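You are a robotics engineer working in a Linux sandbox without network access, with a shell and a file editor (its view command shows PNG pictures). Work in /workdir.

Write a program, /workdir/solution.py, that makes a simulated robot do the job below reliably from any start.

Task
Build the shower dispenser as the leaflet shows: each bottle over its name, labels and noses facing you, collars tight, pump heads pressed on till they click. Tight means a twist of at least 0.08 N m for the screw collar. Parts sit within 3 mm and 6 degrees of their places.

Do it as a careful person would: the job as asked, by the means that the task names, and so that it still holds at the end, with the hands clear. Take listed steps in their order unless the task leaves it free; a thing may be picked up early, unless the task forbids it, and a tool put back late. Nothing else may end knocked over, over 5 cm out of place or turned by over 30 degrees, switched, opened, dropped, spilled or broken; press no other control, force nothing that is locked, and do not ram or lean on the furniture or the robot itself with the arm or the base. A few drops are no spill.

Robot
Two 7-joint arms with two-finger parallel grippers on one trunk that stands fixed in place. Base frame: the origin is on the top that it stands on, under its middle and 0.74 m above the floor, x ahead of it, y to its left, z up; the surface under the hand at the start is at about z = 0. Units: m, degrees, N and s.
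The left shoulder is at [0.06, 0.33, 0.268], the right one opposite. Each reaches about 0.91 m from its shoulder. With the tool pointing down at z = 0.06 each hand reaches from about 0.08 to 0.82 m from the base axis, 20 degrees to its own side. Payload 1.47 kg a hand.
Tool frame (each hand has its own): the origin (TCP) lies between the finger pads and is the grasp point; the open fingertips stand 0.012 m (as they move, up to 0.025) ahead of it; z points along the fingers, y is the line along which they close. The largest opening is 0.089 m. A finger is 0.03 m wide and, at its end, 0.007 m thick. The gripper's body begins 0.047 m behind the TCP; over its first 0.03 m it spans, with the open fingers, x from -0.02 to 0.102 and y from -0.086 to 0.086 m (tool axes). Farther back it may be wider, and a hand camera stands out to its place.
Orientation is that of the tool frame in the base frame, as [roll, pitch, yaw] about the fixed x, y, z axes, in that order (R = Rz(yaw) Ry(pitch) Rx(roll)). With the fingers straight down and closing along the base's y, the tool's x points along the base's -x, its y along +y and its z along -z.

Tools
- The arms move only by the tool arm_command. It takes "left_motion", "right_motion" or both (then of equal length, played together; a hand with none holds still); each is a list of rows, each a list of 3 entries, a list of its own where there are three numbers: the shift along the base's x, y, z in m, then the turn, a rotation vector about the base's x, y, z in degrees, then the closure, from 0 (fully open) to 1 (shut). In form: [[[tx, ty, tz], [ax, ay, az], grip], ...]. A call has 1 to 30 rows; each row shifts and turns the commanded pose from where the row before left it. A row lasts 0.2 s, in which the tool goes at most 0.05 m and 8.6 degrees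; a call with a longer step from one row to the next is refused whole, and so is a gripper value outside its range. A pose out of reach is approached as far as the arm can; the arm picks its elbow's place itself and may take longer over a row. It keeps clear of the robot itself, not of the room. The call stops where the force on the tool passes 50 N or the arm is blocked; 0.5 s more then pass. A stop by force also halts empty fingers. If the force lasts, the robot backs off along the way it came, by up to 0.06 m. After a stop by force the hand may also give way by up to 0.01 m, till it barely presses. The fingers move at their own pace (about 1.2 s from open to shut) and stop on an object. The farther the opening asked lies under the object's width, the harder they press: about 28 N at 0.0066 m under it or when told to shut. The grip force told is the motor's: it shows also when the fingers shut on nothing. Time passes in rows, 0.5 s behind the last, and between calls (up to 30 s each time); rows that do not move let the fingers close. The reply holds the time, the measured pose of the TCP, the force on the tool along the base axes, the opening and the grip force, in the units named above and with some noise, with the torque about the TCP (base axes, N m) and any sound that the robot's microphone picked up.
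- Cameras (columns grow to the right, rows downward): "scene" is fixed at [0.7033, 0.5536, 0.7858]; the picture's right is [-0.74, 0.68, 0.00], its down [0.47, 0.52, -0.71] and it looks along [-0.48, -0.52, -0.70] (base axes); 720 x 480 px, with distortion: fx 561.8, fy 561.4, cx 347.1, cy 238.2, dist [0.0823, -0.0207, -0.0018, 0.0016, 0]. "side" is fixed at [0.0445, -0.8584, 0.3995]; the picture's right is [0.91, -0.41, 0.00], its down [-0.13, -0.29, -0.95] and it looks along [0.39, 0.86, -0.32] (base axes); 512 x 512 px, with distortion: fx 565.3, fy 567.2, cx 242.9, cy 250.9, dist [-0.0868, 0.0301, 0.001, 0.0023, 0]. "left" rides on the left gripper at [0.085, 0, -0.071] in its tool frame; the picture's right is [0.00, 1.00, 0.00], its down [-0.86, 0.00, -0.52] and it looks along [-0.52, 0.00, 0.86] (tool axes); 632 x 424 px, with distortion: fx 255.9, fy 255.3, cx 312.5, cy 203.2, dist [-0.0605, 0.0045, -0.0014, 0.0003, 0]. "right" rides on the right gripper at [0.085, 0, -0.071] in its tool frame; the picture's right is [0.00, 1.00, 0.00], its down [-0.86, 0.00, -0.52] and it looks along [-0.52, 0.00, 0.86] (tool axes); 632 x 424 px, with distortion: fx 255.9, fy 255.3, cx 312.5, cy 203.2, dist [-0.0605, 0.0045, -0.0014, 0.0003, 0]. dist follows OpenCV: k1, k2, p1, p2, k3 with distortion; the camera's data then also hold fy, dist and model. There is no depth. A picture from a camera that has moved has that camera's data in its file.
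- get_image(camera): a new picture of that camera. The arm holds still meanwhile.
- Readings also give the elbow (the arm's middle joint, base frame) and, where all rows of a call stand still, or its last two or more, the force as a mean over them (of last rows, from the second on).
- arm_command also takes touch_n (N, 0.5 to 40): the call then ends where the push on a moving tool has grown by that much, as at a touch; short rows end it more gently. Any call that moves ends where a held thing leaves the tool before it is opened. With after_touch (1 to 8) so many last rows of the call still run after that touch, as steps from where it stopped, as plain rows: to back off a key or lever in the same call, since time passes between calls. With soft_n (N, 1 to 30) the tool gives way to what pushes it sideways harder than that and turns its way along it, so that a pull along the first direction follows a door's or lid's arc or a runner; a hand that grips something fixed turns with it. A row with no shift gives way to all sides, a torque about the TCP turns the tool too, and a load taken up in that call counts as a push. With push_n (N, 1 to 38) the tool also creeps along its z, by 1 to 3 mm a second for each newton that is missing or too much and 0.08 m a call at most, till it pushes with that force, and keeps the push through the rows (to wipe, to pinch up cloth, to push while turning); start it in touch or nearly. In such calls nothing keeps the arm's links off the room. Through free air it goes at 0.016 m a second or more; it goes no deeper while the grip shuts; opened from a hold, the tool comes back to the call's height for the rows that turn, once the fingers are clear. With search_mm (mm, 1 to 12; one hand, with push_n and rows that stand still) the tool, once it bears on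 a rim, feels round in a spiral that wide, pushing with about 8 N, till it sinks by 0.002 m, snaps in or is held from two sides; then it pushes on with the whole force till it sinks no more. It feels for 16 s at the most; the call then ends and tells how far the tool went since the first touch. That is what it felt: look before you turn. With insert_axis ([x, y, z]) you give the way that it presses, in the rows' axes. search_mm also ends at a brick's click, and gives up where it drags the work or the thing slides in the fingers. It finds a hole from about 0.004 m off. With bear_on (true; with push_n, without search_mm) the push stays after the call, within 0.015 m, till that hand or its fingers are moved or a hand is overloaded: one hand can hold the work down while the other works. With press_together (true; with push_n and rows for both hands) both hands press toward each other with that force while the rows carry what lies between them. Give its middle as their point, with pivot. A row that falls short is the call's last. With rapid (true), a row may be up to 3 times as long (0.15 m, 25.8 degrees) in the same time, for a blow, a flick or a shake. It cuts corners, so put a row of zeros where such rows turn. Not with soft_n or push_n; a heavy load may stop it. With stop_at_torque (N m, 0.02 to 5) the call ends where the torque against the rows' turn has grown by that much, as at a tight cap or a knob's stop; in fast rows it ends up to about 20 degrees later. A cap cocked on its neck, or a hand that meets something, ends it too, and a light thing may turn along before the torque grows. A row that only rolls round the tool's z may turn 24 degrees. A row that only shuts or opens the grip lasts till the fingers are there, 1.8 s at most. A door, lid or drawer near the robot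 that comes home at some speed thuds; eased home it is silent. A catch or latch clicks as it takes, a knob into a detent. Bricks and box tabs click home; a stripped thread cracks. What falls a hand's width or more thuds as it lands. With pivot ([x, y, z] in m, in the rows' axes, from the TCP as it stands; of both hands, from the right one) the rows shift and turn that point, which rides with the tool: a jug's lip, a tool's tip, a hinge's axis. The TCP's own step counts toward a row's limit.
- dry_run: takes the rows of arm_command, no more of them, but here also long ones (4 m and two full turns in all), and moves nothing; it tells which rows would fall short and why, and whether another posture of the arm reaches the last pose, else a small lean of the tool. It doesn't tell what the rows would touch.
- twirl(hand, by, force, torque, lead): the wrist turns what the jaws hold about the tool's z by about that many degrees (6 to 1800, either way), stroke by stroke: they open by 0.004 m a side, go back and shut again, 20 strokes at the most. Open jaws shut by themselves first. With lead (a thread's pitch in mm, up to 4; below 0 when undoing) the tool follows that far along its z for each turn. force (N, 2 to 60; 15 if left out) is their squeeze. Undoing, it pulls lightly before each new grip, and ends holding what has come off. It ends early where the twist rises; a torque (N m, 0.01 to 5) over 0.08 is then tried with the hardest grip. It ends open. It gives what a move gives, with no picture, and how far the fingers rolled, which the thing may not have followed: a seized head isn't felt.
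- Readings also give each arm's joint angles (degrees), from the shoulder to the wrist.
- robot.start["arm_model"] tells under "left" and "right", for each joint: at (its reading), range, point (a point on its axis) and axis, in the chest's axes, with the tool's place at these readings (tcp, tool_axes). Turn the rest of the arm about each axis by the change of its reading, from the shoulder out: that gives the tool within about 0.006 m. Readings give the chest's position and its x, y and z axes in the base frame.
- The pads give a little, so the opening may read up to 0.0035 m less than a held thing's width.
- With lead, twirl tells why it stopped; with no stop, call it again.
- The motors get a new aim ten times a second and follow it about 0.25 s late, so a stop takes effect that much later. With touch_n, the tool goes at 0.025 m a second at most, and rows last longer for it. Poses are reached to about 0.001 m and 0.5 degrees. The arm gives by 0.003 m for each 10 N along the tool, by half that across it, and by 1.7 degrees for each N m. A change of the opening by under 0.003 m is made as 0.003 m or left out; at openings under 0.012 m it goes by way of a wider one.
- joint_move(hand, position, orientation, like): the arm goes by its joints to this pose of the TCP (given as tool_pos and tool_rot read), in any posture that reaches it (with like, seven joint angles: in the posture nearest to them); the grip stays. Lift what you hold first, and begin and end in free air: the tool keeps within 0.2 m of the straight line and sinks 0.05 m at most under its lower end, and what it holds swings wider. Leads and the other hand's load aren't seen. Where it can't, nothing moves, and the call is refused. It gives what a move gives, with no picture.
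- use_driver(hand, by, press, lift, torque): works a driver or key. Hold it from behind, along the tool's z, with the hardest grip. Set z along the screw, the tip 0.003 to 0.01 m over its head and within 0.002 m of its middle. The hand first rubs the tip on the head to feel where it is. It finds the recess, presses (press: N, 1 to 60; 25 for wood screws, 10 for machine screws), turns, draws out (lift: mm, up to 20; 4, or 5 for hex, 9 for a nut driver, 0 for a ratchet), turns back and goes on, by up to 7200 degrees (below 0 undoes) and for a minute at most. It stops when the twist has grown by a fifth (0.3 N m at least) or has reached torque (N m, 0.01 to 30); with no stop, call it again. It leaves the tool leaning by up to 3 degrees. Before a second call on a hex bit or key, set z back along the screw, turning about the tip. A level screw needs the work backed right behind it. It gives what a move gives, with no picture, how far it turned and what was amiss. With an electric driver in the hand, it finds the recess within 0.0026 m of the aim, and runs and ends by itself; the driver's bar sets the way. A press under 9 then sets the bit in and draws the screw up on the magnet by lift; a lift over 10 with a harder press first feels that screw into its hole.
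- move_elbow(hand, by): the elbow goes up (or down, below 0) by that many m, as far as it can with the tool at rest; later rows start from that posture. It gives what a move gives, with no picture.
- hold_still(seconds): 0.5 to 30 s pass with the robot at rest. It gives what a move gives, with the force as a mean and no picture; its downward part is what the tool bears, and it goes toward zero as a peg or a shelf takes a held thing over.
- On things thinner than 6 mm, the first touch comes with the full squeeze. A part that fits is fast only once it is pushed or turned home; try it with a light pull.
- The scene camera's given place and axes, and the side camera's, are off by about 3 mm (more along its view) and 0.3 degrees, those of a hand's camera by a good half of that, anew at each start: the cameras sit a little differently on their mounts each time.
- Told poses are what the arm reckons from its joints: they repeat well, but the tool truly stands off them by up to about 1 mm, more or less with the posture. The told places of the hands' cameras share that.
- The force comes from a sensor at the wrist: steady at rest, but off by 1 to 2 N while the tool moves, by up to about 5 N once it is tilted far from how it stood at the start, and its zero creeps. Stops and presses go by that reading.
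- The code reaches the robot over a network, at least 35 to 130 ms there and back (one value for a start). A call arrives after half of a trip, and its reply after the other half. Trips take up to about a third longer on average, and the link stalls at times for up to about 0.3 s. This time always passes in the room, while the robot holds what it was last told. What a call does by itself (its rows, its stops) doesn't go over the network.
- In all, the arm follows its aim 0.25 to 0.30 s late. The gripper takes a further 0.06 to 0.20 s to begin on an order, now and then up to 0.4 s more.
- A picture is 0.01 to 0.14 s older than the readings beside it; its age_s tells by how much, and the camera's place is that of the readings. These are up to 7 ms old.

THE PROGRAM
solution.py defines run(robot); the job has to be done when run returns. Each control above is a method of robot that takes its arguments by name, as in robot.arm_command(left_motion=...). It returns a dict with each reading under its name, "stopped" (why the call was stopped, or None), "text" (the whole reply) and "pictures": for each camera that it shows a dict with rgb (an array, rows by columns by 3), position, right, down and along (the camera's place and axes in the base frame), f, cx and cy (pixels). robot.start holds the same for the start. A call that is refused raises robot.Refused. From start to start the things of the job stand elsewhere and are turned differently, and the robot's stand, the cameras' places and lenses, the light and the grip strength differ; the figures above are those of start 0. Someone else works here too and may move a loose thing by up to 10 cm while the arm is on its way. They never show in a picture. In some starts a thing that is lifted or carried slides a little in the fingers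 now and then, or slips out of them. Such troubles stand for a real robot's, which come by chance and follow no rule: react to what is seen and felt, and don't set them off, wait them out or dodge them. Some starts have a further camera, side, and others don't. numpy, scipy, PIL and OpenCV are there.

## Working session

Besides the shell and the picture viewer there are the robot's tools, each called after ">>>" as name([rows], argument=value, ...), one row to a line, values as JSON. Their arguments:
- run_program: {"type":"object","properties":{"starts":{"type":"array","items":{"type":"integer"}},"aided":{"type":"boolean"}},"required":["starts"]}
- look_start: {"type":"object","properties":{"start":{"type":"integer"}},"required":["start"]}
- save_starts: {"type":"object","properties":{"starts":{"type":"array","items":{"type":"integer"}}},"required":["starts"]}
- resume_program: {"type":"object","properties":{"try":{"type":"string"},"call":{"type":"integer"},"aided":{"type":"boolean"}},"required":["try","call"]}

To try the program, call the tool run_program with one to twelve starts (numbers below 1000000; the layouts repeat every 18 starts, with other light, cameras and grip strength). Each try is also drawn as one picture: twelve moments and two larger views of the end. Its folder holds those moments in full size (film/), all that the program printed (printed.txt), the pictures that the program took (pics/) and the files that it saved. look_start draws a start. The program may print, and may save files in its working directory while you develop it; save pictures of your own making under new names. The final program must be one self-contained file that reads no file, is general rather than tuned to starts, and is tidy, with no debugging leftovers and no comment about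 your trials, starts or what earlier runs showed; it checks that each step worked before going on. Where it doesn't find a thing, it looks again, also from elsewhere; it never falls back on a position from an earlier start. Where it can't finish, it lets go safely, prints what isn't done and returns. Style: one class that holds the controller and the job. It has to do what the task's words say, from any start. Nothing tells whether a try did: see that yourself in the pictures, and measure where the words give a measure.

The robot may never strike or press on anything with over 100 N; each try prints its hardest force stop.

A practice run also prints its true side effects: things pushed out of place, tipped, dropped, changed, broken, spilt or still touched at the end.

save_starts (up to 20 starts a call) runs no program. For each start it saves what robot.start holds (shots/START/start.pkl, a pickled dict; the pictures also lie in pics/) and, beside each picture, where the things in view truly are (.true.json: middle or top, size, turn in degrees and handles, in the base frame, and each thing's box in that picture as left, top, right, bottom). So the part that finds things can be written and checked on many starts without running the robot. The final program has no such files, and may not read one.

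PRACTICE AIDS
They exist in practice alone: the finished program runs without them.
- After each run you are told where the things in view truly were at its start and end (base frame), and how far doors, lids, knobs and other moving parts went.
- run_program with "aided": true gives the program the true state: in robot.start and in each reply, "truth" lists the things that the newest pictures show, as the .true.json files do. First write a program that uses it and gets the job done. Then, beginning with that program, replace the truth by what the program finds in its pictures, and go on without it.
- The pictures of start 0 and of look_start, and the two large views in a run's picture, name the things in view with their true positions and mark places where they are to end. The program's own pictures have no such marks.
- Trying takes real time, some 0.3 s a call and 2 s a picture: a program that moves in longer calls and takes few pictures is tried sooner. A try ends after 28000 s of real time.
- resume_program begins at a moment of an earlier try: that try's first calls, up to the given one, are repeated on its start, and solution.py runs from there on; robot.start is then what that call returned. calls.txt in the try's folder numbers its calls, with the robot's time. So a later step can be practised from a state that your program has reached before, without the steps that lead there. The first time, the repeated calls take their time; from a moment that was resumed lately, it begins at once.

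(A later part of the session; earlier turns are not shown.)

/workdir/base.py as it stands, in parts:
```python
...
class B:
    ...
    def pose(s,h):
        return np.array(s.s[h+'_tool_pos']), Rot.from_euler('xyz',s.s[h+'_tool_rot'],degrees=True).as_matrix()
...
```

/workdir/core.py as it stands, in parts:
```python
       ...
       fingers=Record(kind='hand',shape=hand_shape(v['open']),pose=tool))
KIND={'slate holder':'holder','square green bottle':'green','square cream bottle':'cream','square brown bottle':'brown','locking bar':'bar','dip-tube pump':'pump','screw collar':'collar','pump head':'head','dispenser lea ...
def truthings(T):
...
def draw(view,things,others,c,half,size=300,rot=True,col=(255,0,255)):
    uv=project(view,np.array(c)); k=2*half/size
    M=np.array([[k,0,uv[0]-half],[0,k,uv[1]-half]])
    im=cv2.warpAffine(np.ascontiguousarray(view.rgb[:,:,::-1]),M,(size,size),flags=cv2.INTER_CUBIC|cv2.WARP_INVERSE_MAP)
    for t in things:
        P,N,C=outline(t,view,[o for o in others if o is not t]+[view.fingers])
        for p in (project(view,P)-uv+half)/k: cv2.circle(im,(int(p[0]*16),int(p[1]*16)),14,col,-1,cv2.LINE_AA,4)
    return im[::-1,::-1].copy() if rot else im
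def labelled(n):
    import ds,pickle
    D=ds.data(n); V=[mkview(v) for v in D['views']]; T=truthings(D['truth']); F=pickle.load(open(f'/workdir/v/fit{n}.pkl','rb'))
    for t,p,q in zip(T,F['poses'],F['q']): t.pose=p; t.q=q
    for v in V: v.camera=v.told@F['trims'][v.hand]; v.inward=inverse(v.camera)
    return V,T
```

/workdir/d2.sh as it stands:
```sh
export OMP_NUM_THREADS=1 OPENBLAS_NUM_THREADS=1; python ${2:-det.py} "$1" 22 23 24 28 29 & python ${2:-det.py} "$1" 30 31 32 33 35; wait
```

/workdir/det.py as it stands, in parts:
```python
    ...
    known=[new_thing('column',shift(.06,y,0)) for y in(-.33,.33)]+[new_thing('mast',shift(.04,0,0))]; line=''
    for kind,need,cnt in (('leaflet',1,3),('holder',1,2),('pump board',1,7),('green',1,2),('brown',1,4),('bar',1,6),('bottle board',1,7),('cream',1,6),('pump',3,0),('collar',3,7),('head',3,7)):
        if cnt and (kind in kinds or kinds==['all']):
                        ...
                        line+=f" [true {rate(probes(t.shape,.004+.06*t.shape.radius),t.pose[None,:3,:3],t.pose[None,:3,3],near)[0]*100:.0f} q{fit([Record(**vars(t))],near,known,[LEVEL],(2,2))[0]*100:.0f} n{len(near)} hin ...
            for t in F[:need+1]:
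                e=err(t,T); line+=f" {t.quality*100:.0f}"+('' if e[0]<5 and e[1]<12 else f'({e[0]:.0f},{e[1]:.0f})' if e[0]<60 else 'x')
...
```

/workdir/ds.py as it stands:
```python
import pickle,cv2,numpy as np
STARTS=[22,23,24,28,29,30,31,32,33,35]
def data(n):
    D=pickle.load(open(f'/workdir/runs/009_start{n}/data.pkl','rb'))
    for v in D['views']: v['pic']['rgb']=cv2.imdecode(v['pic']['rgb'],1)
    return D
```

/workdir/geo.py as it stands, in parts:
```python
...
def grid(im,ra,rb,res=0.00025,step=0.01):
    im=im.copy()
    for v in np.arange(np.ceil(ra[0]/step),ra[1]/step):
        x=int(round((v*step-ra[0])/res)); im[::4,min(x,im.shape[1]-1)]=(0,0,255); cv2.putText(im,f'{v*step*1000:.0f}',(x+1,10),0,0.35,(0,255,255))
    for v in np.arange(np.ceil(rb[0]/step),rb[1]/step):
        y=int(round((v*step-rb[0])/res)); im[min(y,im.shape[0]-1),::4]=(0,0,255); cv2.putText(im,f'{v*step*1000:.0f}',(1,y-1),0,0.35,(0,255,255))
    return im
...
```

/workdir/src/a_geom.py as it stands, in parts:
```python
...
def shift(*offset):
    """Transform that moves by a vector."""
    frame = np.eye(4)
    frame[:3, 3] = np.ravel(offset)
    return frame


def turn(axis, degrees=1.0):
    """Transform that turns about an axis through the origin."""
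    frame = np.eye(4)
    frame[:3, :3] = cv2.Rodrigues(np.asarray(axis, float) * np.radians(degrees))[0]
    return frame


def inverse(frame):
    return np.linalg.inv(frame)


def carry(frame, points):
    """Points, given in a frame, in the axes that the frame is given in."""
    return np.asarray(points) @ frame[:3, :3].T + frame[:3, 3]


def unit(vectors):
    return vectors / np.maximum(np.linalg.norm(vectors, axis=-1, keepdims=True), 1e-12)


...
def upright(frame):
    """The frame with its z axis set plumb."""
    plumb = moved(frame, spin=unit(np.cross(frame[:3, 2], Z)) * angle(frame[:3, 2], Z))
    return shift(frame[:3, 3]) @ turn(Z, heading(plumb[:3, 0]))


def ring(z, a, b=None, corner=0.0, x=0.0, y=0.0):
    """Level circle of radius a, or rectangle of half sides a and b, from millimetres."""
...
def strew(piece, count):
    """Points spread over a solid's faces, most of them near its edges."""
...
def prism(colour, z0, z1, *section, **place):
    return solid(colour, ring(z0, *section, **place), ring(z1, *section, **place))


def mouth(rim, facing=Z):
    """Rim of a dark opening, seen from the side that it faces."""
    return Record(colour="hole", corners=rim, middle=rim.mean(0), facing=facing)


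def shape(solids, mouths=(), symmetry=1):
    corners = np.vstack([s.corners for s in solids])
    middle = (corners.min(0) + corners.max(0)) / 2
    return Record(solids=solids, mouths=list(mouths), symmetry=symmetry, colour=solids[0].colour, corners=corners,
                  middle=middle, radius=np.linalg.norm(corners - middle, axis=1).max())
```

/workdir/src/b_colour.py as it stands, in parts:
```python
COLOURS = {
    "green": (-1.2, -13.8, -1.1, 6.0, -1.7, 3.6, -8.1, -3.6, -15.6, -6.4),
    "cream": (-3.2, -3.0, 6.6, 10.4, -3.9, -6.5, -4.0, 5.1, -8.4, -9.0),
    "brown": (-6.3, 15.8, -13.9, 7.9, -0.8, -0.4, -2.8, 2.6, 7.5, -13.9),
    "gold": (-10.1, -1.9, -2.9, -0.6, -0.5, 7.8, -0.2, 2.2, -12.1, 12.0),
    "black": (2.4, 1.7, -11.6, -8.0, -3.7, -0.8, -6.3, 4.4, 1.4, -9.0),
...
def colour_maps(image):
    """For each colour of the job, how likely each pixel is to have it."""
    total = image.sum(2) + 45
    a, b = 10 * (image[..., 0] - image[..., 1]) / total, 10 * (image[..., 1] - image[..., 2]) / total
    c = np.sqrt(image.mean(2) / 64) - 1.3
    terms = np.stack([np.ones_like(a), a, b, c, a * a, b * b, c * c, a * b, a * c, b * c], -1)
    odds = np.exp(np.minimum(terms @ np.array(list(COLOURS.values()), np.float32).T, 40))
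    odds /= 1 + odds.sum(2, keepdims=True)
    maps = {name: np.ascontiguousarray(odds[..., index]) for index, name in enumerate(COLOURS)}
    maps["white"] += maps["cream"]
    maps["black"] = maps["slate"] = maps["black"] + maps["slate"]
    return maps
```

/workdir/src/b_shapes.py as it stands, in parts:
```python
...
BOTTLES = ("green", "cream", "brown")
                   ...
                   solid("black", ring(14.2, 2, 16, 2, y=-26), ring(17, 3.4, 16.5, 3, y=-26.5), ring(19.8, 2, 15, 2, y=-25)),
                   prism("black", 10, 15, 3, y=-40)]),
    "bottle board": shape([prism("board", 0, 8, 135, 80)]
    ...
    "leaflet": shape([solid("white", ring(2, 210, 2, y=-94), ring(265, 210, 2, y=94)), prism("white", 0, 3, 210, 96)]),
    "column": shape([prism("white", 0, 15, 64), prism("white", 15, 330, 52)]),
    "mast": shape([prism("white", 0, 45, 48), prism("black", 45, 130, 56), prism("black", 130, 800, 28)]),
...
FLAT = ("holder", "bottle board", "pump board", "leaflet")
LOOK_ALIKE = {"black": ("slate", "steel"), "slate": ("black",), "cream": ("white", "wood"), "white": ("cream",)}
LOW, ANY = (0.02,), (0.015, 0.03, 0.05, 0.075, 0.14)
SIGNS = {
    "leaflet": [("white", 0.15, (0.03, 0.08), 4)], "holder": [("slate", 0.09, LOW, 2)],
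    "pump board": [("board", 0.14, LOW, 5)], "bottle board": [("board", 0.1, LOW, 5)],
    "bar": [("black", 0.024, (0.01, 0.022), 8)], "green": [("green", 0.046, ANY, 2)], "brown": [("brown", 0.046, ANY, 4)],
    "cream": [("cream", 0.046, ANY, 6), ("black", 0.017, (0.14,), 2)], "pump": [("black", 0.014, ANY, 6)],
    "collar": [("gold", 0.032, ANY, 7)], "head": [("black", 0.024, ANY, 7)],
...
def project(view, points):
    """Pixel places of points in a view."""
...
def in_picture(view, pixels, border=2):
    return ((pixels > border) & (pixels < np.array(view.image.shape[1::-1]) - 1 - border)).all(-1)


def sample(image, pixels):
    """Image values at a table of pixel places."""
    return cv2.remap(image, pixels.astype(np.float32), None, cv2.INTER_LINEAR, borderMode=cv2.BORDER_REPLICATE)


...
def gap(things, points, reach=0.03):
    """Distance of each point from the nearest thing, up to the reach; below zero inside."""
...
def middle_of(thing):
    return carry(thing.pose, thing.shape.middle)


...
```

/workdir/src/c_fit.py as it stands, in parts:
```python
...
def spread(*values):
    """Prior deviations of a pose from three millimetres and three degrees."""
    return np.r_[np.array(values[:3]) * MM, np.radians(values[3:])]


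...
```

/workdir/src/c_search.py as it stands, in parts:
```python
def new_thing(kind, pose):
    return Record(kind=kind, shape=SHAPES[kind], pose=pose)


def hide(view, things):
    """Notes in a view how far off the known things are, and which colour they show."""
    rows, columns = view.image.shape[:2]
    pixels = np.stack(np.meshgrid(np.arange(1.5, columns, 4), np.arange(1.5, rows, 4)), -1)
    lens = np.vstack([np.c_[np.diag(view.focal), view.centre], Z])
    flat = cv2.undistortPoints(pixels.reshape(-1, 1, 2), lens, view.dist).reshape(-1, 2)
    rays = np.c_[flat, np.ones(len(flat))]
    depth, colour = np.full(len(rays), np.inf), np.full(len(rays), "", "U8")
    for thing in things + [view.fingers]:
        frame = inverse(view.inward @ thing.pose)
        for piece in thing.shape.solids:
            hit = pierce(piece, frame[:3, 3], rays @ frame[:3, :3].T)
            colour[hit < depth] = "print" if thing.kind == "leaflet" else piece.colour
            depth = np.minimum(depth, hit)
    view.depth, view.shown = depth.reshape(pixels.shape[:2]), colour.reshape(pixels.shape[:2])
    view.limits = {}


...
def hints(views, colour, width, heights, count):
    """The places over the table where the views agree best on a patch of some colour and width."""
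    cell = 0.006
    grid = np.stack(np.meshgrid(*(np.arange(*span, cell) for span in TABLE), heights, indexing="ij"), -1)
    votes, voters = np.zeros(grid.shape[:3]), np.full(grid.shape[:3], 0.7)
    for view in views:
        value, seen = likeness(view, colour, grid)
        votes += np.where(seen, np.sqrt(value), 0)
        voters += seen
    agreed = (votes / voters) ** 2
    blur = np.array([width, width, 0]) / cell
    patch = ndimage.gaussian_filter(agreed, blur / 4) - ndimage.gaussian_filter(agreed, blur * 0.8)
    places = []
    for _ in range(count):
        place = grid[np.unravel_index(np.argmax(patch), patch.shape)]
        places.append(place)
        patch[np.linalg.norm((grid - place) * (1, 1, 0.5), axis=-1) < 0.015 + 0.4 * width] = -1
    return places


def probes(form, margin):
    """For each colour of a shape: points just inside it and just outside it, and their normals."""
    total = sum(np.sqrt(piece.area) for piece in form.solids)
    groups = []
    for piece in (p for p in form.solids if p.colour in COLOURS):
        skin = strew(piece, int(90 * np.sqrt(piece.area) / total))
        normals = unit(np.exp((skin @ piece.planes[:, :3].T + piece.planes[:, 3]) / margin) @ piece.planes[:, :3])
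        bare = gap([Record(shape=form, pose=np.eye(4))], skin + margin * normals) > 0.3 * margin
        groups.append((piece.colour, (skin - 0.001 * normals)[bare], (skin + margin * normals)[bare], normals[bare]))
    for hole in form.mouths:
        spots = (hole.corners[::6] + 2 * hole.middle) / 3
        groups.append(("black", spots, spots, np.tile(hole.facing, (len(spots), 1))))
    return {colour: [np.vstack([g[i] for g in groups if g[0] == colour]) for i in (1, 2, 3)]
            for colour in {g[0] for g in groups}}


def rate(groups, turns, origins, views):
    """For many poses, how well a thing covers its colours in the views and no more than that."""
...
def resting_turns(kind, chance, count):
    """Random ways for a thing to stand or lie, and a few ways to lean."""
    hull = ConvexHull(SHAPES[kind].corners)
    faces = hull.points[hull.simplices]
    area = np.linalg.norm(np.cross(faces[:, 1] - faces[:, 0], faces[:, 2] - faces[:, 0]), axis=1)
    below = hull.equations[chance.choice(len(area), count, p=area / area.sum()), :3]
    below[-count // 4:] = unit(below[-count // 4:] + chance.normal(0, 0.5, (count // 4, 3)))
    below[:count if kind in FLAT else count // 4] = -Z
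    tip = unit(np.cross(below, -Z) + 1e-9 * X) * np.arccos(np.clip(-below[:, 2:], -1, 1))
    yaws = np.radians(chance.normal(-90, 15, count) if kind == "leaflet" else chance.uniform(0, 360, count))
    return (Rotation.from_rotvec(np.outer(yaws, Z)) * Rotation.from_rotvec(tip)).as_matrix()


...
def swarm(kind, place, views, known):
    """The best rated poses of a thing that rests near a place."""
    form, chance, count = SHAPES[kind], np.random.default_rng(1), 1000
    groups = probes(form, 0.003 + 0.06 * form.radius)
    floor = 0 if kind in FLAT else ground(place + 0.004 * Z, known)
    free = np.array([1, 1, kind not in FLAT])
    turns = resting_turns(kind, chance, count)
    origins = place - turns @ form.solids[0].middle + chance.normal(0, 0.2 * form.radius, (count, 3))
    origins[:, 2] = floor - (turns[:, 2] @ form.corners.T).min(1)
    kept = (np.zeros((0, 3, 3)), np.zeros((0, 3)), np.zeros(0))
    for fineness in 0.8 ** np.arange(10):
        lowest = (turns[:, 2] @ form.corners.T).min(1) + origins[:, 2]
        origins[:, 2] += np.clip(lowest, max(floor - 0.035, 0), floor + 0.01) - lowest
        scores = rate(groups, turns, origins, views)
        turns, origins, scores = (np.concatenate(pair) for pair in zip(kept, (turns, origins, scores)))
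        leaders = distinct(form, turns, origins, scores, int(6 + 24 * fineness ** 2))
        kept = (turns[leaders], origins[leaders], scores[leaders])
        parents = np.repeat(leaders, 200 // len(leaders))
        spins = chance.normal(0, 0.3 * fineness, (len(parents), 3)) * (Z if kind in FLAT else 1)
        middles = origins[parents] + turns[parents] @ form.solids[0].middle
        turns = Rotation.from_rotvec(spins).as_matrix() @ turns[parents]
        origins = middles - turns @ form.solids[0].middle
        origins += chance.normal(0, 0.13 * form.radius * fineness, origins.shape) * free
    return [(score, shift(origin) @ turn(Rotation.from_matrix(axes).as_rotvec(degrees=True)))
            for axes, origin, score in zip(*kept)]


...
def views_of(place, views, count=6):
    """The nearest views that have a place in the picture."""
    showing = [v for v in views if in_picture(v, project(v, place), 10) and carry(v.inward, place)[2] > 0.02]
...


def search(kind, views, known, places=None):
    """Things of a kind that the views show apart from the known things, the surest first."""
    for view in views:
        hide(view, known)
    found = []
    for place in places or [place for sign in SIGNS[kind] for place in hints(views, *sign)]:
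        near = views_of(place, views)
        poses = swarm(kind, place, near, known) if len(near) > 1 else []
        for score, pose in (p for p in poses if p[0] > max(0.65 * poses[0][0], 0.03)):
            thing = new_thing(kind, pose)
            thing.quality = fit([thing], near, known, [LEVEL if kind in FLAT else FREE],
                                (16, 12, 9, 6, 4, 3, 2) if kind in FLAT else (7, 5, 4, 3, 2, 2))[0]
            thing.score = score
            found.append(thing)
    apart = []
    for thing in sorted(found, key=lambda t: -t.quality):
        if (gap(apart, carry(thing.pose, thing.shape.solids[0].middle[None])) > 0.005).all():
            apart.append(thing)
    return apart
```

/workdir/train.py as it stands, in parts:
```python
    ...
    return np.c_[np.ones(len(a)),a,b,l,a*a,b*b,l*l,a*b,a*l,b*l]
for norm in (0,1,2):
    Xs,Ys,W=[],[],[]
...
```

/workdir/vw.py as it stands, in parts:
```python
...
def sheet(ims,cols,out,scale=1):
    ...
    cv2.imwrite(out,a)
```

```bash
cd /workdir; cat > /tmp/a.py <<'E'
import ds,vw
from core import *
ims=[]
for n,kind,i,h in ((30,'pump board',6,130),(31,'bottle board',1,130),(33,'bar',1,130),(28,'cream',1,130),(35,'leaflet',0,300),(24,'head',9,130)):
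    V,T=labelled(n); V=V[:10]
    for v in V: v.maps=colour_maps(v.image)
    order=['leaflet','holder','pump board','green','brown','bar','bottle board','cream','pump','collar','head']
    known=[new_thing('column',shift(.06,y,0)) for y in(-.33,.33)]+[new_thing('mast',shift(.04,0,0))]+[t for t in T if order.index(t.kind)<order.index(kind)]
    F=search(kind,V,known); t=[t for t in T if t.kind==kind][0]; H=np.array([p for g in SIGNS[kind] for p in hints(V,*g)])
    print(n,kind,middle_of(t),'hints',H.tolist().__repr__().replace('0000','')[:0],[tuple((p*100).round().astype(int).tolist()) for p in H],[(middle_of(f).round(2).tolist(),round(f.score,2).item()) for f in F[:4 if kind=='head' else 1]],rate(probes(t.shape,.003+.06*t.shape.radius),t.pose[None,:3,:3],t.pose[None,:3,3],views_of(middle_of(t),V)))
    ims.append(draw(V[i],F[:4 if kind=='head' else 1],known,middle_of(t),h,330))
vw.sheet(ims,3,'v/a.png')
E
python /tmp/a.py
```

```text
30 pump board [ 0.37 -0.38  0.06] hints  [(76, 14, 2), (39, 10, 2), (76, 31, 2), (76, 21, 2), (76, 50, 2)] [([0.83, 0.05, 0.07], 0.25)] [0.39]
31 bottle board [0.36 0.39 0.01] hints  [(76, -28, 2), (76, -22, 2), (76, -34, 2), (76, -45, 2), (76, 32, 2)] [([0.82, -0.21, 0.01], 0.33)] [0.23]
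33 bar [0.21 0.34 0.02] hints  [(38, -13, 1), (21, -15, 2), (23, -33, 2), (35, -13, 1), (23, -30, 2), (19, -13, 1), (25, 18, 1), (22, 27, 2)] [([0.21, 0.27, 0.02], 0.15)] [0.14]
28 cream [0.36 0.27 0.08] hints  [(14, 33, 8), (13, 36, 3), (6, -57, 14), (6, -52, 14), (76, -46, 14), (29, 26, 8), (39, -38, 14), (39, -43, 14)] [([0.77, -0.48, 0.09], 0.17)] [0.17]
35 leaflet [ 0.6  -0.04  0.14] hints  [(62, -22, 3), (59, -16, 8), (54, 12, 3), (20, -38, 3)] [([0.59, 0.16, 0.13], 0.23)] [0.24]
24 head [ 0.3  -0.28  0.02] hints  [(32, -27, 3), (25, -34, 2), (29, -41, 2), (29, -39, 3), (31, 17, 2), (34, 26, 2), (31, 24, 2)] [([0.3, -0.28, 0.02], 0.71), ([0.29, -0.4, 0.02], 0.63), ([0.24, -0.33, 0.01], 0.53), ([0.31, 0.23, 0.01], 0.43)] [0.7]
```

View /workdir/v/a.png

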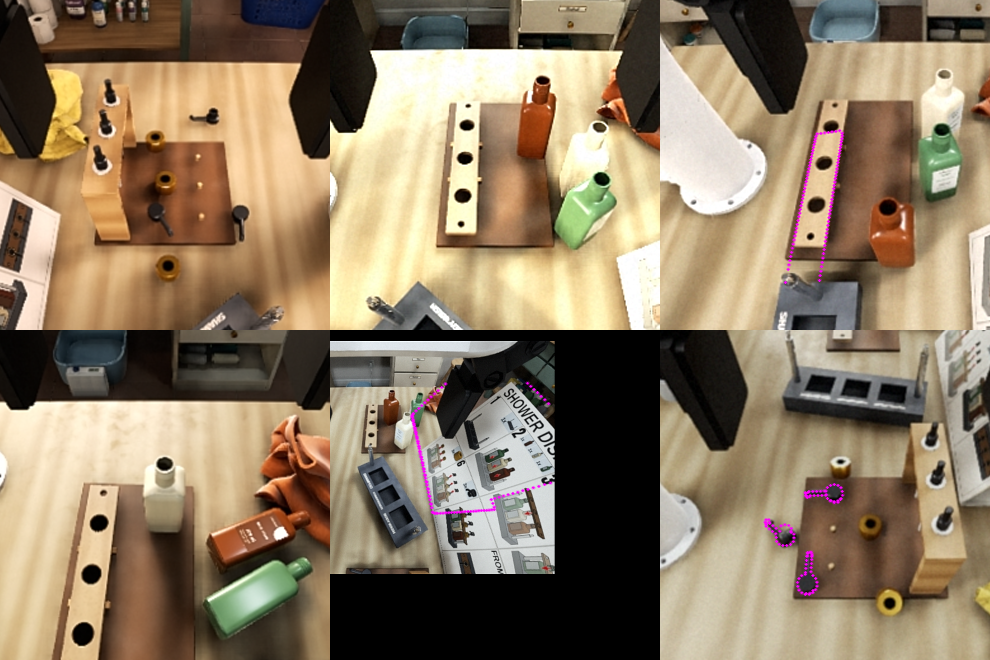

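```bash
cd /workdir; cat > /tmp/add.py <<'E'
def table_tint(view):
    """The colour of the bare table top in a view, or None where too little of it shows."""
    spots = np.stack(np.meshgrid(np.arange(0.12, 0.5, 0.01), np.arange(-0.5, 0.5, 0.01), 0), -1).reshape(-1, 3)
    pixels = project(view, spots)
    shades = sample(view.image, pixels[None])[0][in_picture(view, pixels)] + 1
    red, blue = shades[:, 0] / shades[:, 1], shades[:, 2] / shades[:, 1]
    shades = shades[(red > 0.98) & (red < 1.32) & (blue > 0.6) & (blue < 0.93) & (shades[:, 1] > 110)]
    return np.median(shades / shades.mean(1, keepdims=True), axis=0) if len(shades) > 200 else None


E
python - <<'E'
s=open('src/c_search.py').read()
s=s.replace("def hide(view",open('/tmp/add.py').read()+"def hide(view")
s=s.replace("    places = []\n","    patch[(grid[..., 0] > 0.67) | (abs(grid[..., 1]) > 0.57)] = -1\n    places = []\n")
s=s.replace("chance.normal(0, 0.2 * form.radius, (count, 3))","chance.normal(0, 0.3 * form.radius, (count, 3))")
s=s.replace("    below[:count if kind in FLAT else count // 4] = -Z","    below[:count if kind in FLAT + (\"bar\",) else count // 4] = -Z")
s=s.replace("            found.append(thing)\n","""            corners = carry(thing.pose, thing.shape.corners)
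            if min(corners[:, 2].min(), gap(known, middle_of(thing)[None])[0]) > -0.007:
                found.append(thing)
""")
open('src/c_search.py','w').write(s)
s=open('src/b_shapes.py').read()
s=s.replace('''LOOK_ALIKE = {"black": ("slate", "steel"), "slate"''','''LOOK_ALIKE = {"black": ("slate", "steel", "wood", "gold", "white") + BOTTLES, "slate"''')
s=s.replace('''prism("white", 0, 15, 64), prism("white", 15, 330, 52)''','''prism("white", 0, 400, 68)''')
s=s.replace('LOW, 5)','LOW, 6)')
open('src/b_shapes.py','w').write(s)
s=open('core.py').read()
s=s.replace("    return V,T\n","""    for h in HANDS:
        tint=np.median([t for t in (table_tint(v) for v in V[:10] if v.hand==h) if t is not None],axis=0)
        for v in V:
            if v.hand==h: v.image*=np.array([1.13,1.03,0.84])/tint
    return V,T
""")
open('core.py','w').write(s)
s=open('det.py').read()
a=s.index("(('leaflet',1,3)"); b=s.index(":\n",a)
s=s[:a]+"[(k,3 if k in('pump','collar','head') else 1,k!='pump') for k in ('leaflet','holder','pump board','pump','green','brown','bottle board','bar','cream','collar','head')]"+s[b:]
s=s.replace("F=search(kind,V,known)","F=search(kind,V,known,[carry(known[-1].pose,[0,-.045,.02])] if kind=='bar' else None)")
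open('det.py','w').write(s)
E
python px.py; sed -i 's/for norm in (0,1,2)/for norm in (0,)/' train.py; python train.py; python - <<'E'
s=open('/workdir/src/b_colour.py').read()
s=open('/workdir/v/colours.txt').read()+s[s.index("}\n")+2:]
open('/workdir/src/b_colour.py','w').write(s)
E
sh d2.sh all
```

```text
0 21933 own [0.7  0.93 0.36 0.86 0.94 0.6  0.65 0.49 0.82 0.21] rest [0.7  0.   0.11 0.01 0.02 0.03 0.01 0.09 0.02 0.02]
30  |leafl 3s 44 12x |holde 1s 52 |pump  4s 54 14x |green 2s 55 |brown 3s 20x 18x |bottl 5s 54(1,180) 23x |bar 1s 46 25(53,14) |cream 6s 34 6x |colla 5s 60 51 38 27x |head 5s 59 36(23,94) 32(26,151) 13x
22  |leafl 3s 48 13x |holde 1s 51 |pump  4s 54 13x |green 2s 60 |brown 3s 43 17x |bottl 5s 44 |bar 1s 35 |cream 6s 39 11(32,42) |colla 5s 61 50 47 30x |head 5s 61(10,180) 53 44(25,107) 18x
23  |leafl 3s 37 18x |holde 1s 49 |pump  4s 54 17x |green 2s 52 |brown 3s 41 20x |bottl 5s 40 |bar 1s 33 6x |cream 6s 34 10x |colla 5s 44 42 40 31x |head 4s 43(3,70) 41 40 21x
31  |leafl 3s 48 14(41,1) |holde 1s 55 |pump  4s 48 18x |green 2s 63 |brown 3s 23x 22x |bottl 5s 44(0,180) 25x |bar 1s 41 17x |cream 6s 35 10x |colla 5s 56 52 44 33x |head 5s 65 64 55(11,180)
24  |leafl 3s 40 18(42,1) |holde 1s 53 21x |pump  4s 57 36x |green 2s 64 |brown 3s 45 19x |bottl 5s 53(1,180) 26x |bar 1s 45 |cream 6s 26 9x |colla 5s 58 47(4,12) 45 26x |head 4s 53 51(16,66) 50
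32  |leafl 3s 33 15x |holde 1s 43 20x |pump  4s 43 29x |green 2s 60 |brown 3s 37 20x |bottl 6s 42 23x |bar 1s 39 17(53,24) |cream 6s 25 7x |colla 5s 47 44 43 27x |head 5s 44(2,13) 44 37(5,177) 22x
28  |leafl 3s 47 14x |holde 1s 49 |pump  4s 46 16x |green 2s 55 |brown 3s 36 23x |bottl 6s 48 20x |bar 1s 40(1,12) |cream 6s 22(7,4) 20x |colla 5s 52(3,12) 43(1,173) 43(1,178) 31x |head 5s 47 43 28(4,22) 13x
33  |leafl 3s 37 18(41,0) |holde 2s 54 |pump  5s 59 16x |green 2s 57 |brown 3s 23x 19x |bottl 5s 44(1,180) 20x |bar 1s 39 14x |cream 5s 32 8(43,58) |colla 5s 50 44 42 28(44,115) |head 5s 64 58 52 21(16,131)
29  |leafl 3s 40 15(41,0) |holde 1s 48 |pump  4s 56 9x |green 2s 56 |brown 3s 20x 18x |bottl 5s 24 16x |bar 1s 29 10x |cream 6s 8x 8x |colla 5s 50 48 45 30(58,76) |head 5s 63 58 54 14x
35  |leafl 3s 30 10(17,5) |holde 1s 52 |pump  3s 54 34x |green 2s 55 |brown 3s 21x 17x |bottl 5s 48(0,180) 18x |bar 1s 42 |cream 6s 33 9(40,128) |colla 5s 57 53 50(4,174) 29x |head 5s 64 59 53 15x
```

```bash
cd /workdir; head -12 src/b_colour.py; cat > /tmp/a.py <<'E'
import ds,vw
from core import *
ims=[]
for n,i in ((30,1),(29,1),(33,1)):
    V,T=labelled(n); v=V[i]; m=colour_maps(v.image)
    a=v.image.clip(0,255).astype(np.uint8)[:260,150:540,::-1]; b=(np.dstack([m['board'],m['cream']*1.6,m['brown']]).clip(0,1)*255).astype(np.uint8)[:260,150:540]
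    ims+=[np.vstack([a[::-1,::-1],b[::-1,::-1]])]
vw.sheet(ims,3,'v/a.png',.8)
E
python /tmp/a.py
```

```text
COLOURS = {
    "green": (-2.2, -13.6, 2.2, 8.8, -2.3, 1.5, -13.5, -12.1, -9.9, -11.2),
    "cream": (-2.6, 0.8, 6.4, 10.6, -5.1, -4.3, -5.4, -5.4, -7.8, -14.8),
    "brown": (-5.9, 7.6, -11.4, 5.2, 9.5, -3.9, -0.4, 5.9, 14.6, -7.4),
    "gold": (-9.6, -9.1, -2.8, 3.3, 8.6, 6.9, -4.1, 4.3, -12.4, 16.3),
    "black": (1.6, -1.4, -6.7, -8.7, -4.7, -5.7, -6.7, 9.4, -1.3, -4.9),
    "slate": (2.7, -6.3, -10.5, -4.1, -4.2, -7.5, -3.3, 16.1, -1.7, -5.9),
    "wood": (-4.6, 6.4, -11.7, 9.9, -0.6, 0.2, -3.0, 15.1, -4.2, 9.6),
    "board": (-2.0, 7.4, -8.9, -2.2, -1.0, -22.7, -3.8, 29.0, 14.7, -10.3),
    "white": (0.2, -0.9, 4.9, 4.2, -2.8, -21.5, -3.5, 0.1, -0.8, -18.8),
}
```

View /workdir/v/a.png

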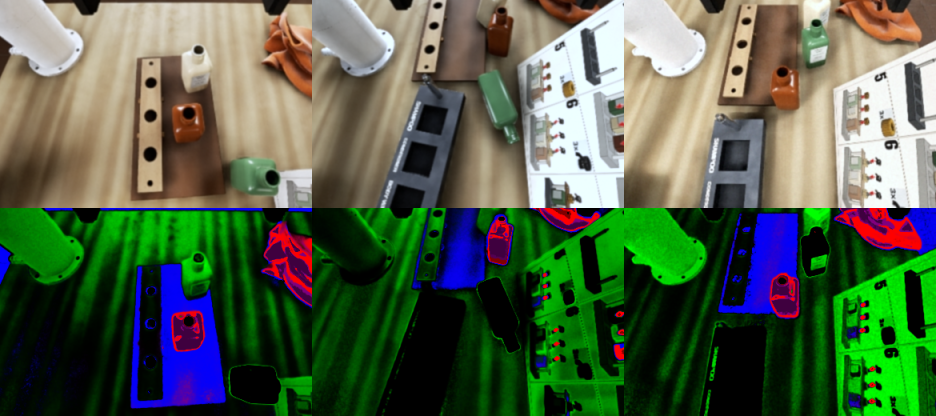

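```bash
cd /workdir; python - <<'E'
s=open('src/b_colour.py').read()
a=s.index("    odds = np.exp"); b=s.index("    maps = {")
s=s[:a]+'''    logits = terms @ np.array(list(COLOURS.values()) + [(0,) * 10], np.float32).T
    odds = np.exp(logits - logits.max(2, keepdims=True))
    odds /= odds.sum(2, keepdims=True)
'''+s[b:]
open('src/b_colour.py','w').write(s)
s=open('src/c_search.py').read()
s=s.replace("(shades[:, 1] > 110)]","(abs(shades[:, 1] - 170) < 20)]").replace("len(shades) > 200","len(shades) > 100")
open('src/c_search.py','w').write(s)
E
cat > retrain.sh <<'X'
python px.py; python train.py; python - <<'E'
s=open('/workdir/src/b_colour.py').read()
s=open('/workdir/v/colours.txt').read()+s[s.index("}\n")+2:]
open('/workdir/src/b_colour.py','w').write(s)
E
X
sh retrain.sh; sh d2.sh all | sed 's/ [0-9]s / /g'
```

```text
0 21854 own [0.71 0.92 0.36 0.86 0.94 0.6  0.65 0.51 0.83 0.2 ] rest [0.71 0.01 0.11 0.01 0.02 0.03 0.01 0.09 0.02 0.02]
30  |leafl 46 17x |holde 53 |pump  54 17x |green 55 15(55,86) |brown 54 |bottl 54(1,180) 23x |bar 42 |cream 35 6x |colla 63 57 42 26x |head 61 35(23,93) 31(26,152) 12x
22  |leafl 51 17x |holde 51 |pump  56 9x |green 60 |brown 59 21x |bottl 44 |bar 38 |cream 38 10x |colla 65 52 50 30x |head 63(9,179) 54 52(6,175) 26x
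23  |leafl 39 18x |holde 50 |pump  55 36x |green 52 |brown 55 21x |bottl 42 18x |bar 38 12x |cream 31 17x |colla 45 42 40 30x |head 42(4,80) 42 41 12x
31  |leafl 31x 11x |holde 58 |pump  49 15x |green 62 |brown 68 37(47,63) |bottl 43(0,180) 23x |bar 37 16x |cream 9x 7x |colla 56 51 47 31x |head 64 63 60
24  |leafl 40 14x |holde 53 |pump  59 37x |green 65 |brown 65 22x |bottl 53(1,180) 25x |bar 43 |cream 27 8x |colla 58 46(4,98) 40(3,164) 27x |head 51 45(6,70) 43(10,179) 6x
32  |leafl 33 11x |holde 43 22x |pump  44 30x |green 58 |brown 58 24x |bottl 42 23x |bar 21(43,31) 12x |cream 25 6(52,93) |colla 45 45 40 25x |head 43 40(6,178) 38(5,177) 22x
28  |leafl 49 11(35,17) |holde 50 |pump  43 15x |green 54 |brown 48 23x |bottl 47 19x |bar 37 |cream 36 17x |colla 54(3,12) 51 43(2,178) 32x |head 49 36(9,176) 27(4,18) 13x
33  |leafl 29(52,0) 18(41,0) |holde 54 |pump  59 16x |green 57 |brown 60 19x |bottl 43(1,180) 20x |bar 28(17,11) |cream 34 7x |colla 48 46 41 28(44,116) |head 63 58 52 25(18,79)
29  |leafl 45 12(36,14) |holde 48 |pump  59 10x |green 55 |brown 47 19x |bottl 26 17x |bar 32 7x |cream 12(11,133) 10x |colla 50 49 44 30(59,106) |head 60 59 54 14x
35  |leafl 32 10(18,5) |holde 52 |pump  54 34x |green 56 |brown 52 21x |bottl 47(0,180) |bar 45 30(11,15) |cream 32 8(44,95) |colla 58 57 55 29x |head 63 54 38(27,136) 12x
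```

```bash
cd /workdir; python - <<'E'
s=open('src/c_search.py').read()
s=s[:s.index("def search(")]+'''def try_pose(kind, pose, views, known):
    """A thing fitted to the views from a guessed pose; its quality tells how well it fits."""
    thing = new_thing(kind, pose)
    prior = LEVEL if kind in FLAT else spread(20, 20, 10, 1, 1, 20) if kind == "bar" else FREE
    thing.quality = fit([thing], views, known, [prior], (16, 12, 9, 6, 4, 3, 2) if kind in FLAT else (8, 6, 4, 3, 2, 2))[0]
    if min(carry(thing.pose, thing.shape.corners)[:, 2].min(), gap(known, middle_of(thing)[None])[0]) < -0.006:
        thing.quality = 0.0
    return thing


def best_near(kind, place, views, known, guesses=()):
    """The thing of a kind that fits the views best near a place."""
    poses = list(guesses)
    if kind in BOTTLES and place[2] > 0.12:
        poses += [shift(place[0], place[1], 0.004) @ turn(Z, yaw) for yaw in (0, 22, 45, 67)]
    else:
        rated = swarm(kind, place, views, known)
        poses += [pose for score, pose in rated if score >= 0.6 * rated[0][0]]
    return max((try_pose(kind, pose, views, known) for pose in poses or [shift(place)]), key=lambda t: t.quality)


def polish(thing, views, known):
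    """The best of a thing and its fits from shifted and turned poses."""
    for axis, size in itertools.product(range(2 if thing.kind in FLAT else 3), (0.2, 0.5)):
        for sign in (1, -1):
            step, pivot = sign * size * np.eye(3)[axis], thing.pose @ shift(thing.shape.solids[0].middle)
            nudge = shift(step * thing.shape.radius) if thing.shape.radius > 0.1 else turn(step, 100)
            other = try_pose(thing.kind, pivot @ nudge @ inverse(pivot) @ thing.pose, views, known)
            thing = other if other.quality > thing.quality else thing
    return thing


def search(kind, views, known, wanted=1, places=()):
    """Up to so many things of a kind that the views show apart from the known things."""
    for view in views:
        hide(view, known)
    found, taken = [], []
    for place in list(places) or [place for sign in SIGNS[kind] for place in hints(views, *sign)]:
        near = views_of(place, views)
        if len(near) > 1:
            found.append(best_near(kind, place, near, known))
    for thing in sorted(found, key=lambda t: -t.quality):
        if len(taken) < wanted and gap(taken, carry(thing.pose, thing.shape.solids[0].middle[None]))[0] > 0.005:
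            taken.append(polish(thing, views_of(middle_of(thing), views, 8), known))
    return taken


'''
s=s.replace("np.random.default_rng(1), 1000","CHANCE, 1000")
open('src/c_search.py','w').write(s)
s=open('src/b_shapes.py').read()
s=s.replace('("black", 0.017, (0.14,), 2)','("black", 0.017, (0.139,), 3)').replace('LOW, ANY = (0.02,), (0.015, 0.03, 0.05, 0.075, 0.14)','CHANCE = np.random.default_rng(1)\nLOW, ANY = (0.02,), (0.015, 0.03, 0.05, 0.075, 0.11)')
open('src/b_shapes.py','w').write(s)
s=open('det.py').read()
s=s.replace("F=search(kind,V,known,[carry(known[-1].pose,[0,-.045,.02])] if kind=='bar' else None)","F=search(kind,V,known,need,[carry(known[-1].pose,[0,-.045,.02])] if kind=='bar' else ())")
s=s.replace("V,T=labelled(n); V=V[:10]\n    for v in V:","A,T=labelled(n); V=A[:10]\n    for v in A:")
s=s.replace("            for t in F[:need+1]:","""            if need>1:
                for v in A: hide(v,known)
                for i,t in enumerate(F):
                    near=views_of(middle_of(t),A,3); F[i]=polish(best_near(kind,carry(t.pose,t.shape.solids[0].middle),near,known,[t.pose]),near,known)
            for t in F[:need+1]:""").replace("e[1]<12","e[1]<6")
open('det.py','w').write(s)
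E
sh d2.sh all | sed 's/ [0-9]s / /g'
```

```text
30  |leafl 46 |holde 53 |pump  54 |green 58 |brown 55 |bottl 54(1,180) |bar 42 |cream 35 |colla 52 55 44 |head 66 55(8,179) 33(31,179)
22  |leafl 49 |holde 51 |pump  56 |green 60 |brown 60 |bottl 44 |bar 34(1,19) |cream 38 |colla 54 50 48 |head 65 71 56
31  |leafl 47 |holde 58 |pump  51 |green 63 |brown 68 |bottl 43(0,180) |bar 27(1,35) |cream 8x |colla 50 46 50 |head 65 68 64
23  |leafl 39 |holde 50 |pump  56 |green 52 |brown 55 |bottl 42 |bar 38(0,10) |cream 30 |colla 58 49 44 |head 52(4,12) 44 35
24  |leafl 40 |holde 53 |pump  59 |green 66 |brown 65 |bottl 54(1,180) |bar 42 |cream 27 |colla 47 49 44 |head 61 56 55
32  |leafl 24(41,1) |holde 43 |pump  46 |green 58 |brown 58 |bottl 42 |bar 40 |cream 27 |colla 48 41 39 |head 41 47 48(10,180)
28  |leafl 49 |holde 50 |pump  43 |green 54 |brown 48(1,7) |bottl 47 |bar 35(1,19) |cream 36 |colla 53 51 43 |head 54 48 21(2,9)
33  |leafl 38 |holde 54 |pump  59 |green 57 |brown 60 |bottl 43(1,180) |bar 37 |cream 32 |colla 53 48 43 |head 10s 62 56 43
35  |leafl 32 |holde 52 |pump  54 |green 56 |brown 54 |bottl 47(0,180) |bar 45 |cream 32 |colla 45 51 52(1,7) |head 77 59 52
29  |leafl 44 |holde 48 |pump  59 |green 55 |brown 48 |bottl 26 |bar 28 |cream 18(5,16) |colla 56 54 60 |head 57 52 52
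```

```bash
cd /workdir; cat > /tmp/a.py <<'E'
import ds,vw
from core import *
ims=[]
for n,kind,sel in ((30,'head',lambda t:t.tilt>0),(32,'head',lambda t:t.tilt>0),(28,'head',lambda t:t.tilt>0),(31,'cream',lambda t:1),(29,'cream',lambda t:1)):
    V,T=labelled(n)
    for t in [t for t in T if t.kind==kind and sel(t)]:
        print(n,kind,t.centre,t.tilt,t.yaw,round(t.q,2))
        for j,v in enumerate(views_of(middle_of(t),V if kind=='head' else V[:10],3)): ims.append(draw(v,[t] if j==2 else [],T,middle_of(t),35 if kind=='head' else 70,200))
vw.sheet(ims,6,'v/a.png')
E
python /tmp/a.py
```

```text
30 head [ 0.3  -0.53  0.01] 180 -86.0 0.46
31 cream [0.48 0.35 0.07] 0 88.0 0.41
29 cream [0.36 0.42 0.07] 14 135.0 0.37
```

View /workdir/v/a.png

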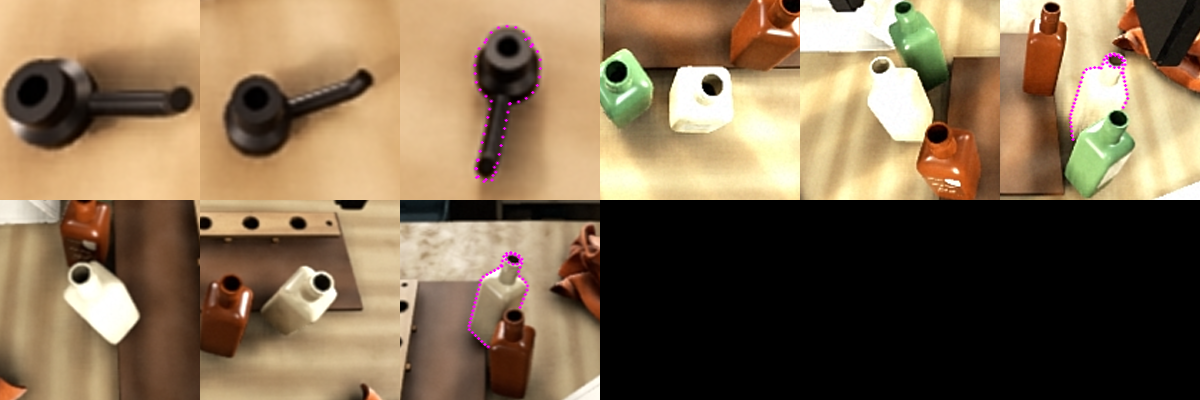

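```bash
cd /workdir; python - <<'E'
s=open('src/c_search.py').read()
s=s.replace('''    if min(carry(thing.pose, thing.shape.corners)[:, 2].min(), gap(known, middle_of(thing)[None])[0]) < -0.006:
        thing.quality = 0.0
''','''    if kind not in FLAT:
        skin = carry(thing.pose, thing.shape.skin)
        hover = min(skin[:, 2].min(), gap(known, skin).min())
        thing.quality *= np.interp(hover, (-0.01, -0.003, 0.003, 0.007), (0.3, 1, 1, 0.6))
''')
s=s.replace('''        poses += [shift(place[0], place[1], 0.004) @ turn(Z, yaw) for yaw in (0, 22, 45, 67)]
''','''        leans = [np.eye(4)] * 2 + [turn(turn(Z, toward)[:3, 0], 13) for toward in range(0, 360, 60)]
        poses += [shift(place) @ lean @ turn(Z, yaw + 22 * (index % 2)) @ shift(0, 0, -0.135)
                  for index, lean in enumerate(leans) for yaw in (0, 45)]
''')
a=s.index("def polish("); b=s.index("def search(")
s=s[:a]+'''def polish(thing, views, known):
    """The best of a thing and its fits from shifted, turned and flipped poses."""
    if thing.shape.radius > 0.1:
        nudges = [shift(axis * size * thing.shape.radius) for axis in (X, Y) for size in (0.15, -0.15, 0.4, -0.4)]
    else:
        nudges = [turn(X, 180), turn(Y, 180)] + [turn(axis, by) for axis in (X, Y, Z) for by in (20, -20, 50, -50)]
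    for nudge in nudges:
        pivot = shift(thing.shape.middle * Z)
        other = try_pose(thing.kind, thing.pose @ pivot @ nudge @ inverse(pivot), views, known)
        thing = other if other.quality > thing.quality else thing
    return thing


'''+s[b:]
s=s.replace('groups.append(("black", spots','groups.append(("dark", spots')
s=s.replace('''    prior = LEVEL if kind in FLAT else spread(20, 20, 10, 1, 1, 20) if kind == "bar" else FREE
''','''    prior = LEVEL if kind in FLAT else FREE
    if kind == "bar":
        thing.pose, prior = upright(pose), spread(20, 20, 10, 0.05, 0.05, 20)
''')
open('src/c_search.py','w').write(s)
s=open('src/b_colour.py').read()
s=s.replace('''    maps["white"] += maps["cream"]
''','''    maps["white"] = maps["cream"] = maps["white"] + maps["cream"]
''').replace('''    return maps''','''    light = image.mean(2) + 10
    maps["dark"] = np.maximum(maps["black"], np.clip(3 - 3.3 * light / cv2.GaussianBlur(light, (0, 0), 6), 0, 1))
    return maps''')
open('src/b_colour.py','w').write(s)
s=open('src/b_shapes.py').read()
s=s.replace('("black", 0.017, (0.139,), 3)','("dark", 0.017, (0.138,), 3)').replace('"bar": [("black"','"bar": [("dark"')
s=s.replace('''LOOK_ALIKE = {"black": ("slate", "steel", "wood", "gold", "white") + BOTTLES, "slate"''','''DARK_IN_PLACES = ("black", "slate", "steel", "wood", "gold", "white") + BOTTLES
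LOOK_ALIKE = {"black": DARK_IN_PLACES, "dark": DARK_IN_PLACES, "slate"''')
s=s.replace('''prism("black", 10, 15, 3, y=-40)]),''','''prism("black", 10, 15, 3, y=-40)], [mouth(ring(0, 4.2), -Z)]),''')
open('src/b_shapes.py','w').write(s)
s=open('src/a_geom.py').read()
s=s.replace('''    return Record(solids=solids, mouths=list(mouths), symmetry=symmetry, colour=solids[0].colour, corners=corners,
''','''    skin = np.vstack([corners] + [strew(s, int(np.clip(s.area / 0.008 ** 2, 10, 300))) for s in solids])
    return Record(solids=solids, mouths=list(mouths), symmetry=symmetry, corners=corners, skin=skin,
''')
open('src/a_geom.py','w').write(s)
s=open('det.py').read()
s=s.replace("[carry(known[-1].pose,[0,-.045,.02])]","carry(known[-1].pose,[[0,-.045,.02],[0,.045,.02]])")
open('det.py','w').write(s)
E
sh d2.sh all | sed 's/ [0-9]s / /g'
```

```text
30  |leafl 46 |holde 53 |pump  54 |green 58 |brown 38 |bottl 54(1,180) |bar 42 |cream 10s 43 |colla 52 55 44 |head 10s 67 55 57
22  |leafl 49 |holde 51 |pump  56 |green 44 |brown 59 |bottl 44 |bar 38 |cream 10s 45 |colla 55 49 50 |head 10s 65 56 66
31  |leafl 47 |holde 58 |pump  51 |green 63 |brown 51(12,11) |bottl 43(0,180) |bar 37 |cream 10s 40 |colla 50 46 51 |head 10s 65 65 64
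23  |leafl 40 |holde 50 |pump  56 |green 52 |brown 55 |bottl 42 |bar 37 |cream 10s 33 |colla 58 49 45 |head 10s 44 35 50(4,12)
32  |leafl 33 |holde 43 |pump  46 |green 58 |brown 59 |bottl 42 |bar 26x |cream 10s 30 |colla 40 48 39 |head 10s 41 47 56
24  |leafl 44 |holde 53 |pump  59 |green 51(5,7) |brown 65 |bottl 53(1,180) |bar 43 |cream 11s 30 |colla 48 43 49 |head 10s 56 61 55
33  |leafl 44 |holde 54 |pump  59 |green 57 |brown 36 |bottl 43(1,180) |bar 38 |cream 10s 38 |colla 10s 53 47 43 |head 11s 56 62 43
28  |leafl 49 |holde 50 |pump  43 |green 54 |brown 47(1,7) |bottl 47 |bar 38 |cream 10s 42 |colla 53 43 56 |head 10s 55 47 21(2,7)
35  |leafl 32 |holde 52 |pump  54 |green 55 |brown 37(6,10) |bottl 47(0,180) |bar 29x |cream 10s 34 |colla 45 51 52(2,7) |head 10s 72 52 59
29  |leafl 45 |holde 48 |pump  57 |green 54 |brown 48 |bottl 26 |bar 30 |cream 10s 35 |colla 56 54 60 |head 11s 52 52 57
```

```bash
cd /workdir; cat > /tmp/a.py <<'E'
import ds,vw
from core import *
rows=[]
for n in (23,28,29,31,33):
    V,T=labelled(n); ims=[]
    for kind in BOTTLES:
        t=[t for t in T if t.kind==kind][0]
        for k in range(4):
            F=t.pose@turn(Z,90*k); G=np.stack(np.meshgrid(np.arange(-21,21.1,.6),[-23],np.arange(98,4,-.6),indexing='ij'),-1)[:,0].transpose(1,0,2)*MM; P=carry(F,G)
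            def sc(v):
                d=v.camera[:3,3]-P.mean((0,1)); return -(unit(d)@F[:3,1])/np.linalg.norm(d)*in_picture(v,project(v,P)).all()
            v=max(V,key=sc); ims.append(cv2.copyMakeBorder(sample(v.image,project(v,P)).clip(0,255).astype(np.uint8)[...,::-1],1,1,1,5 if k==3 else 1,0))
    rows.append(np.hstack(ims))
cv2.imwrite('v/a.png',np.vstack(rows))
E
python /tmp/a.py
```

```text
(no output)
```

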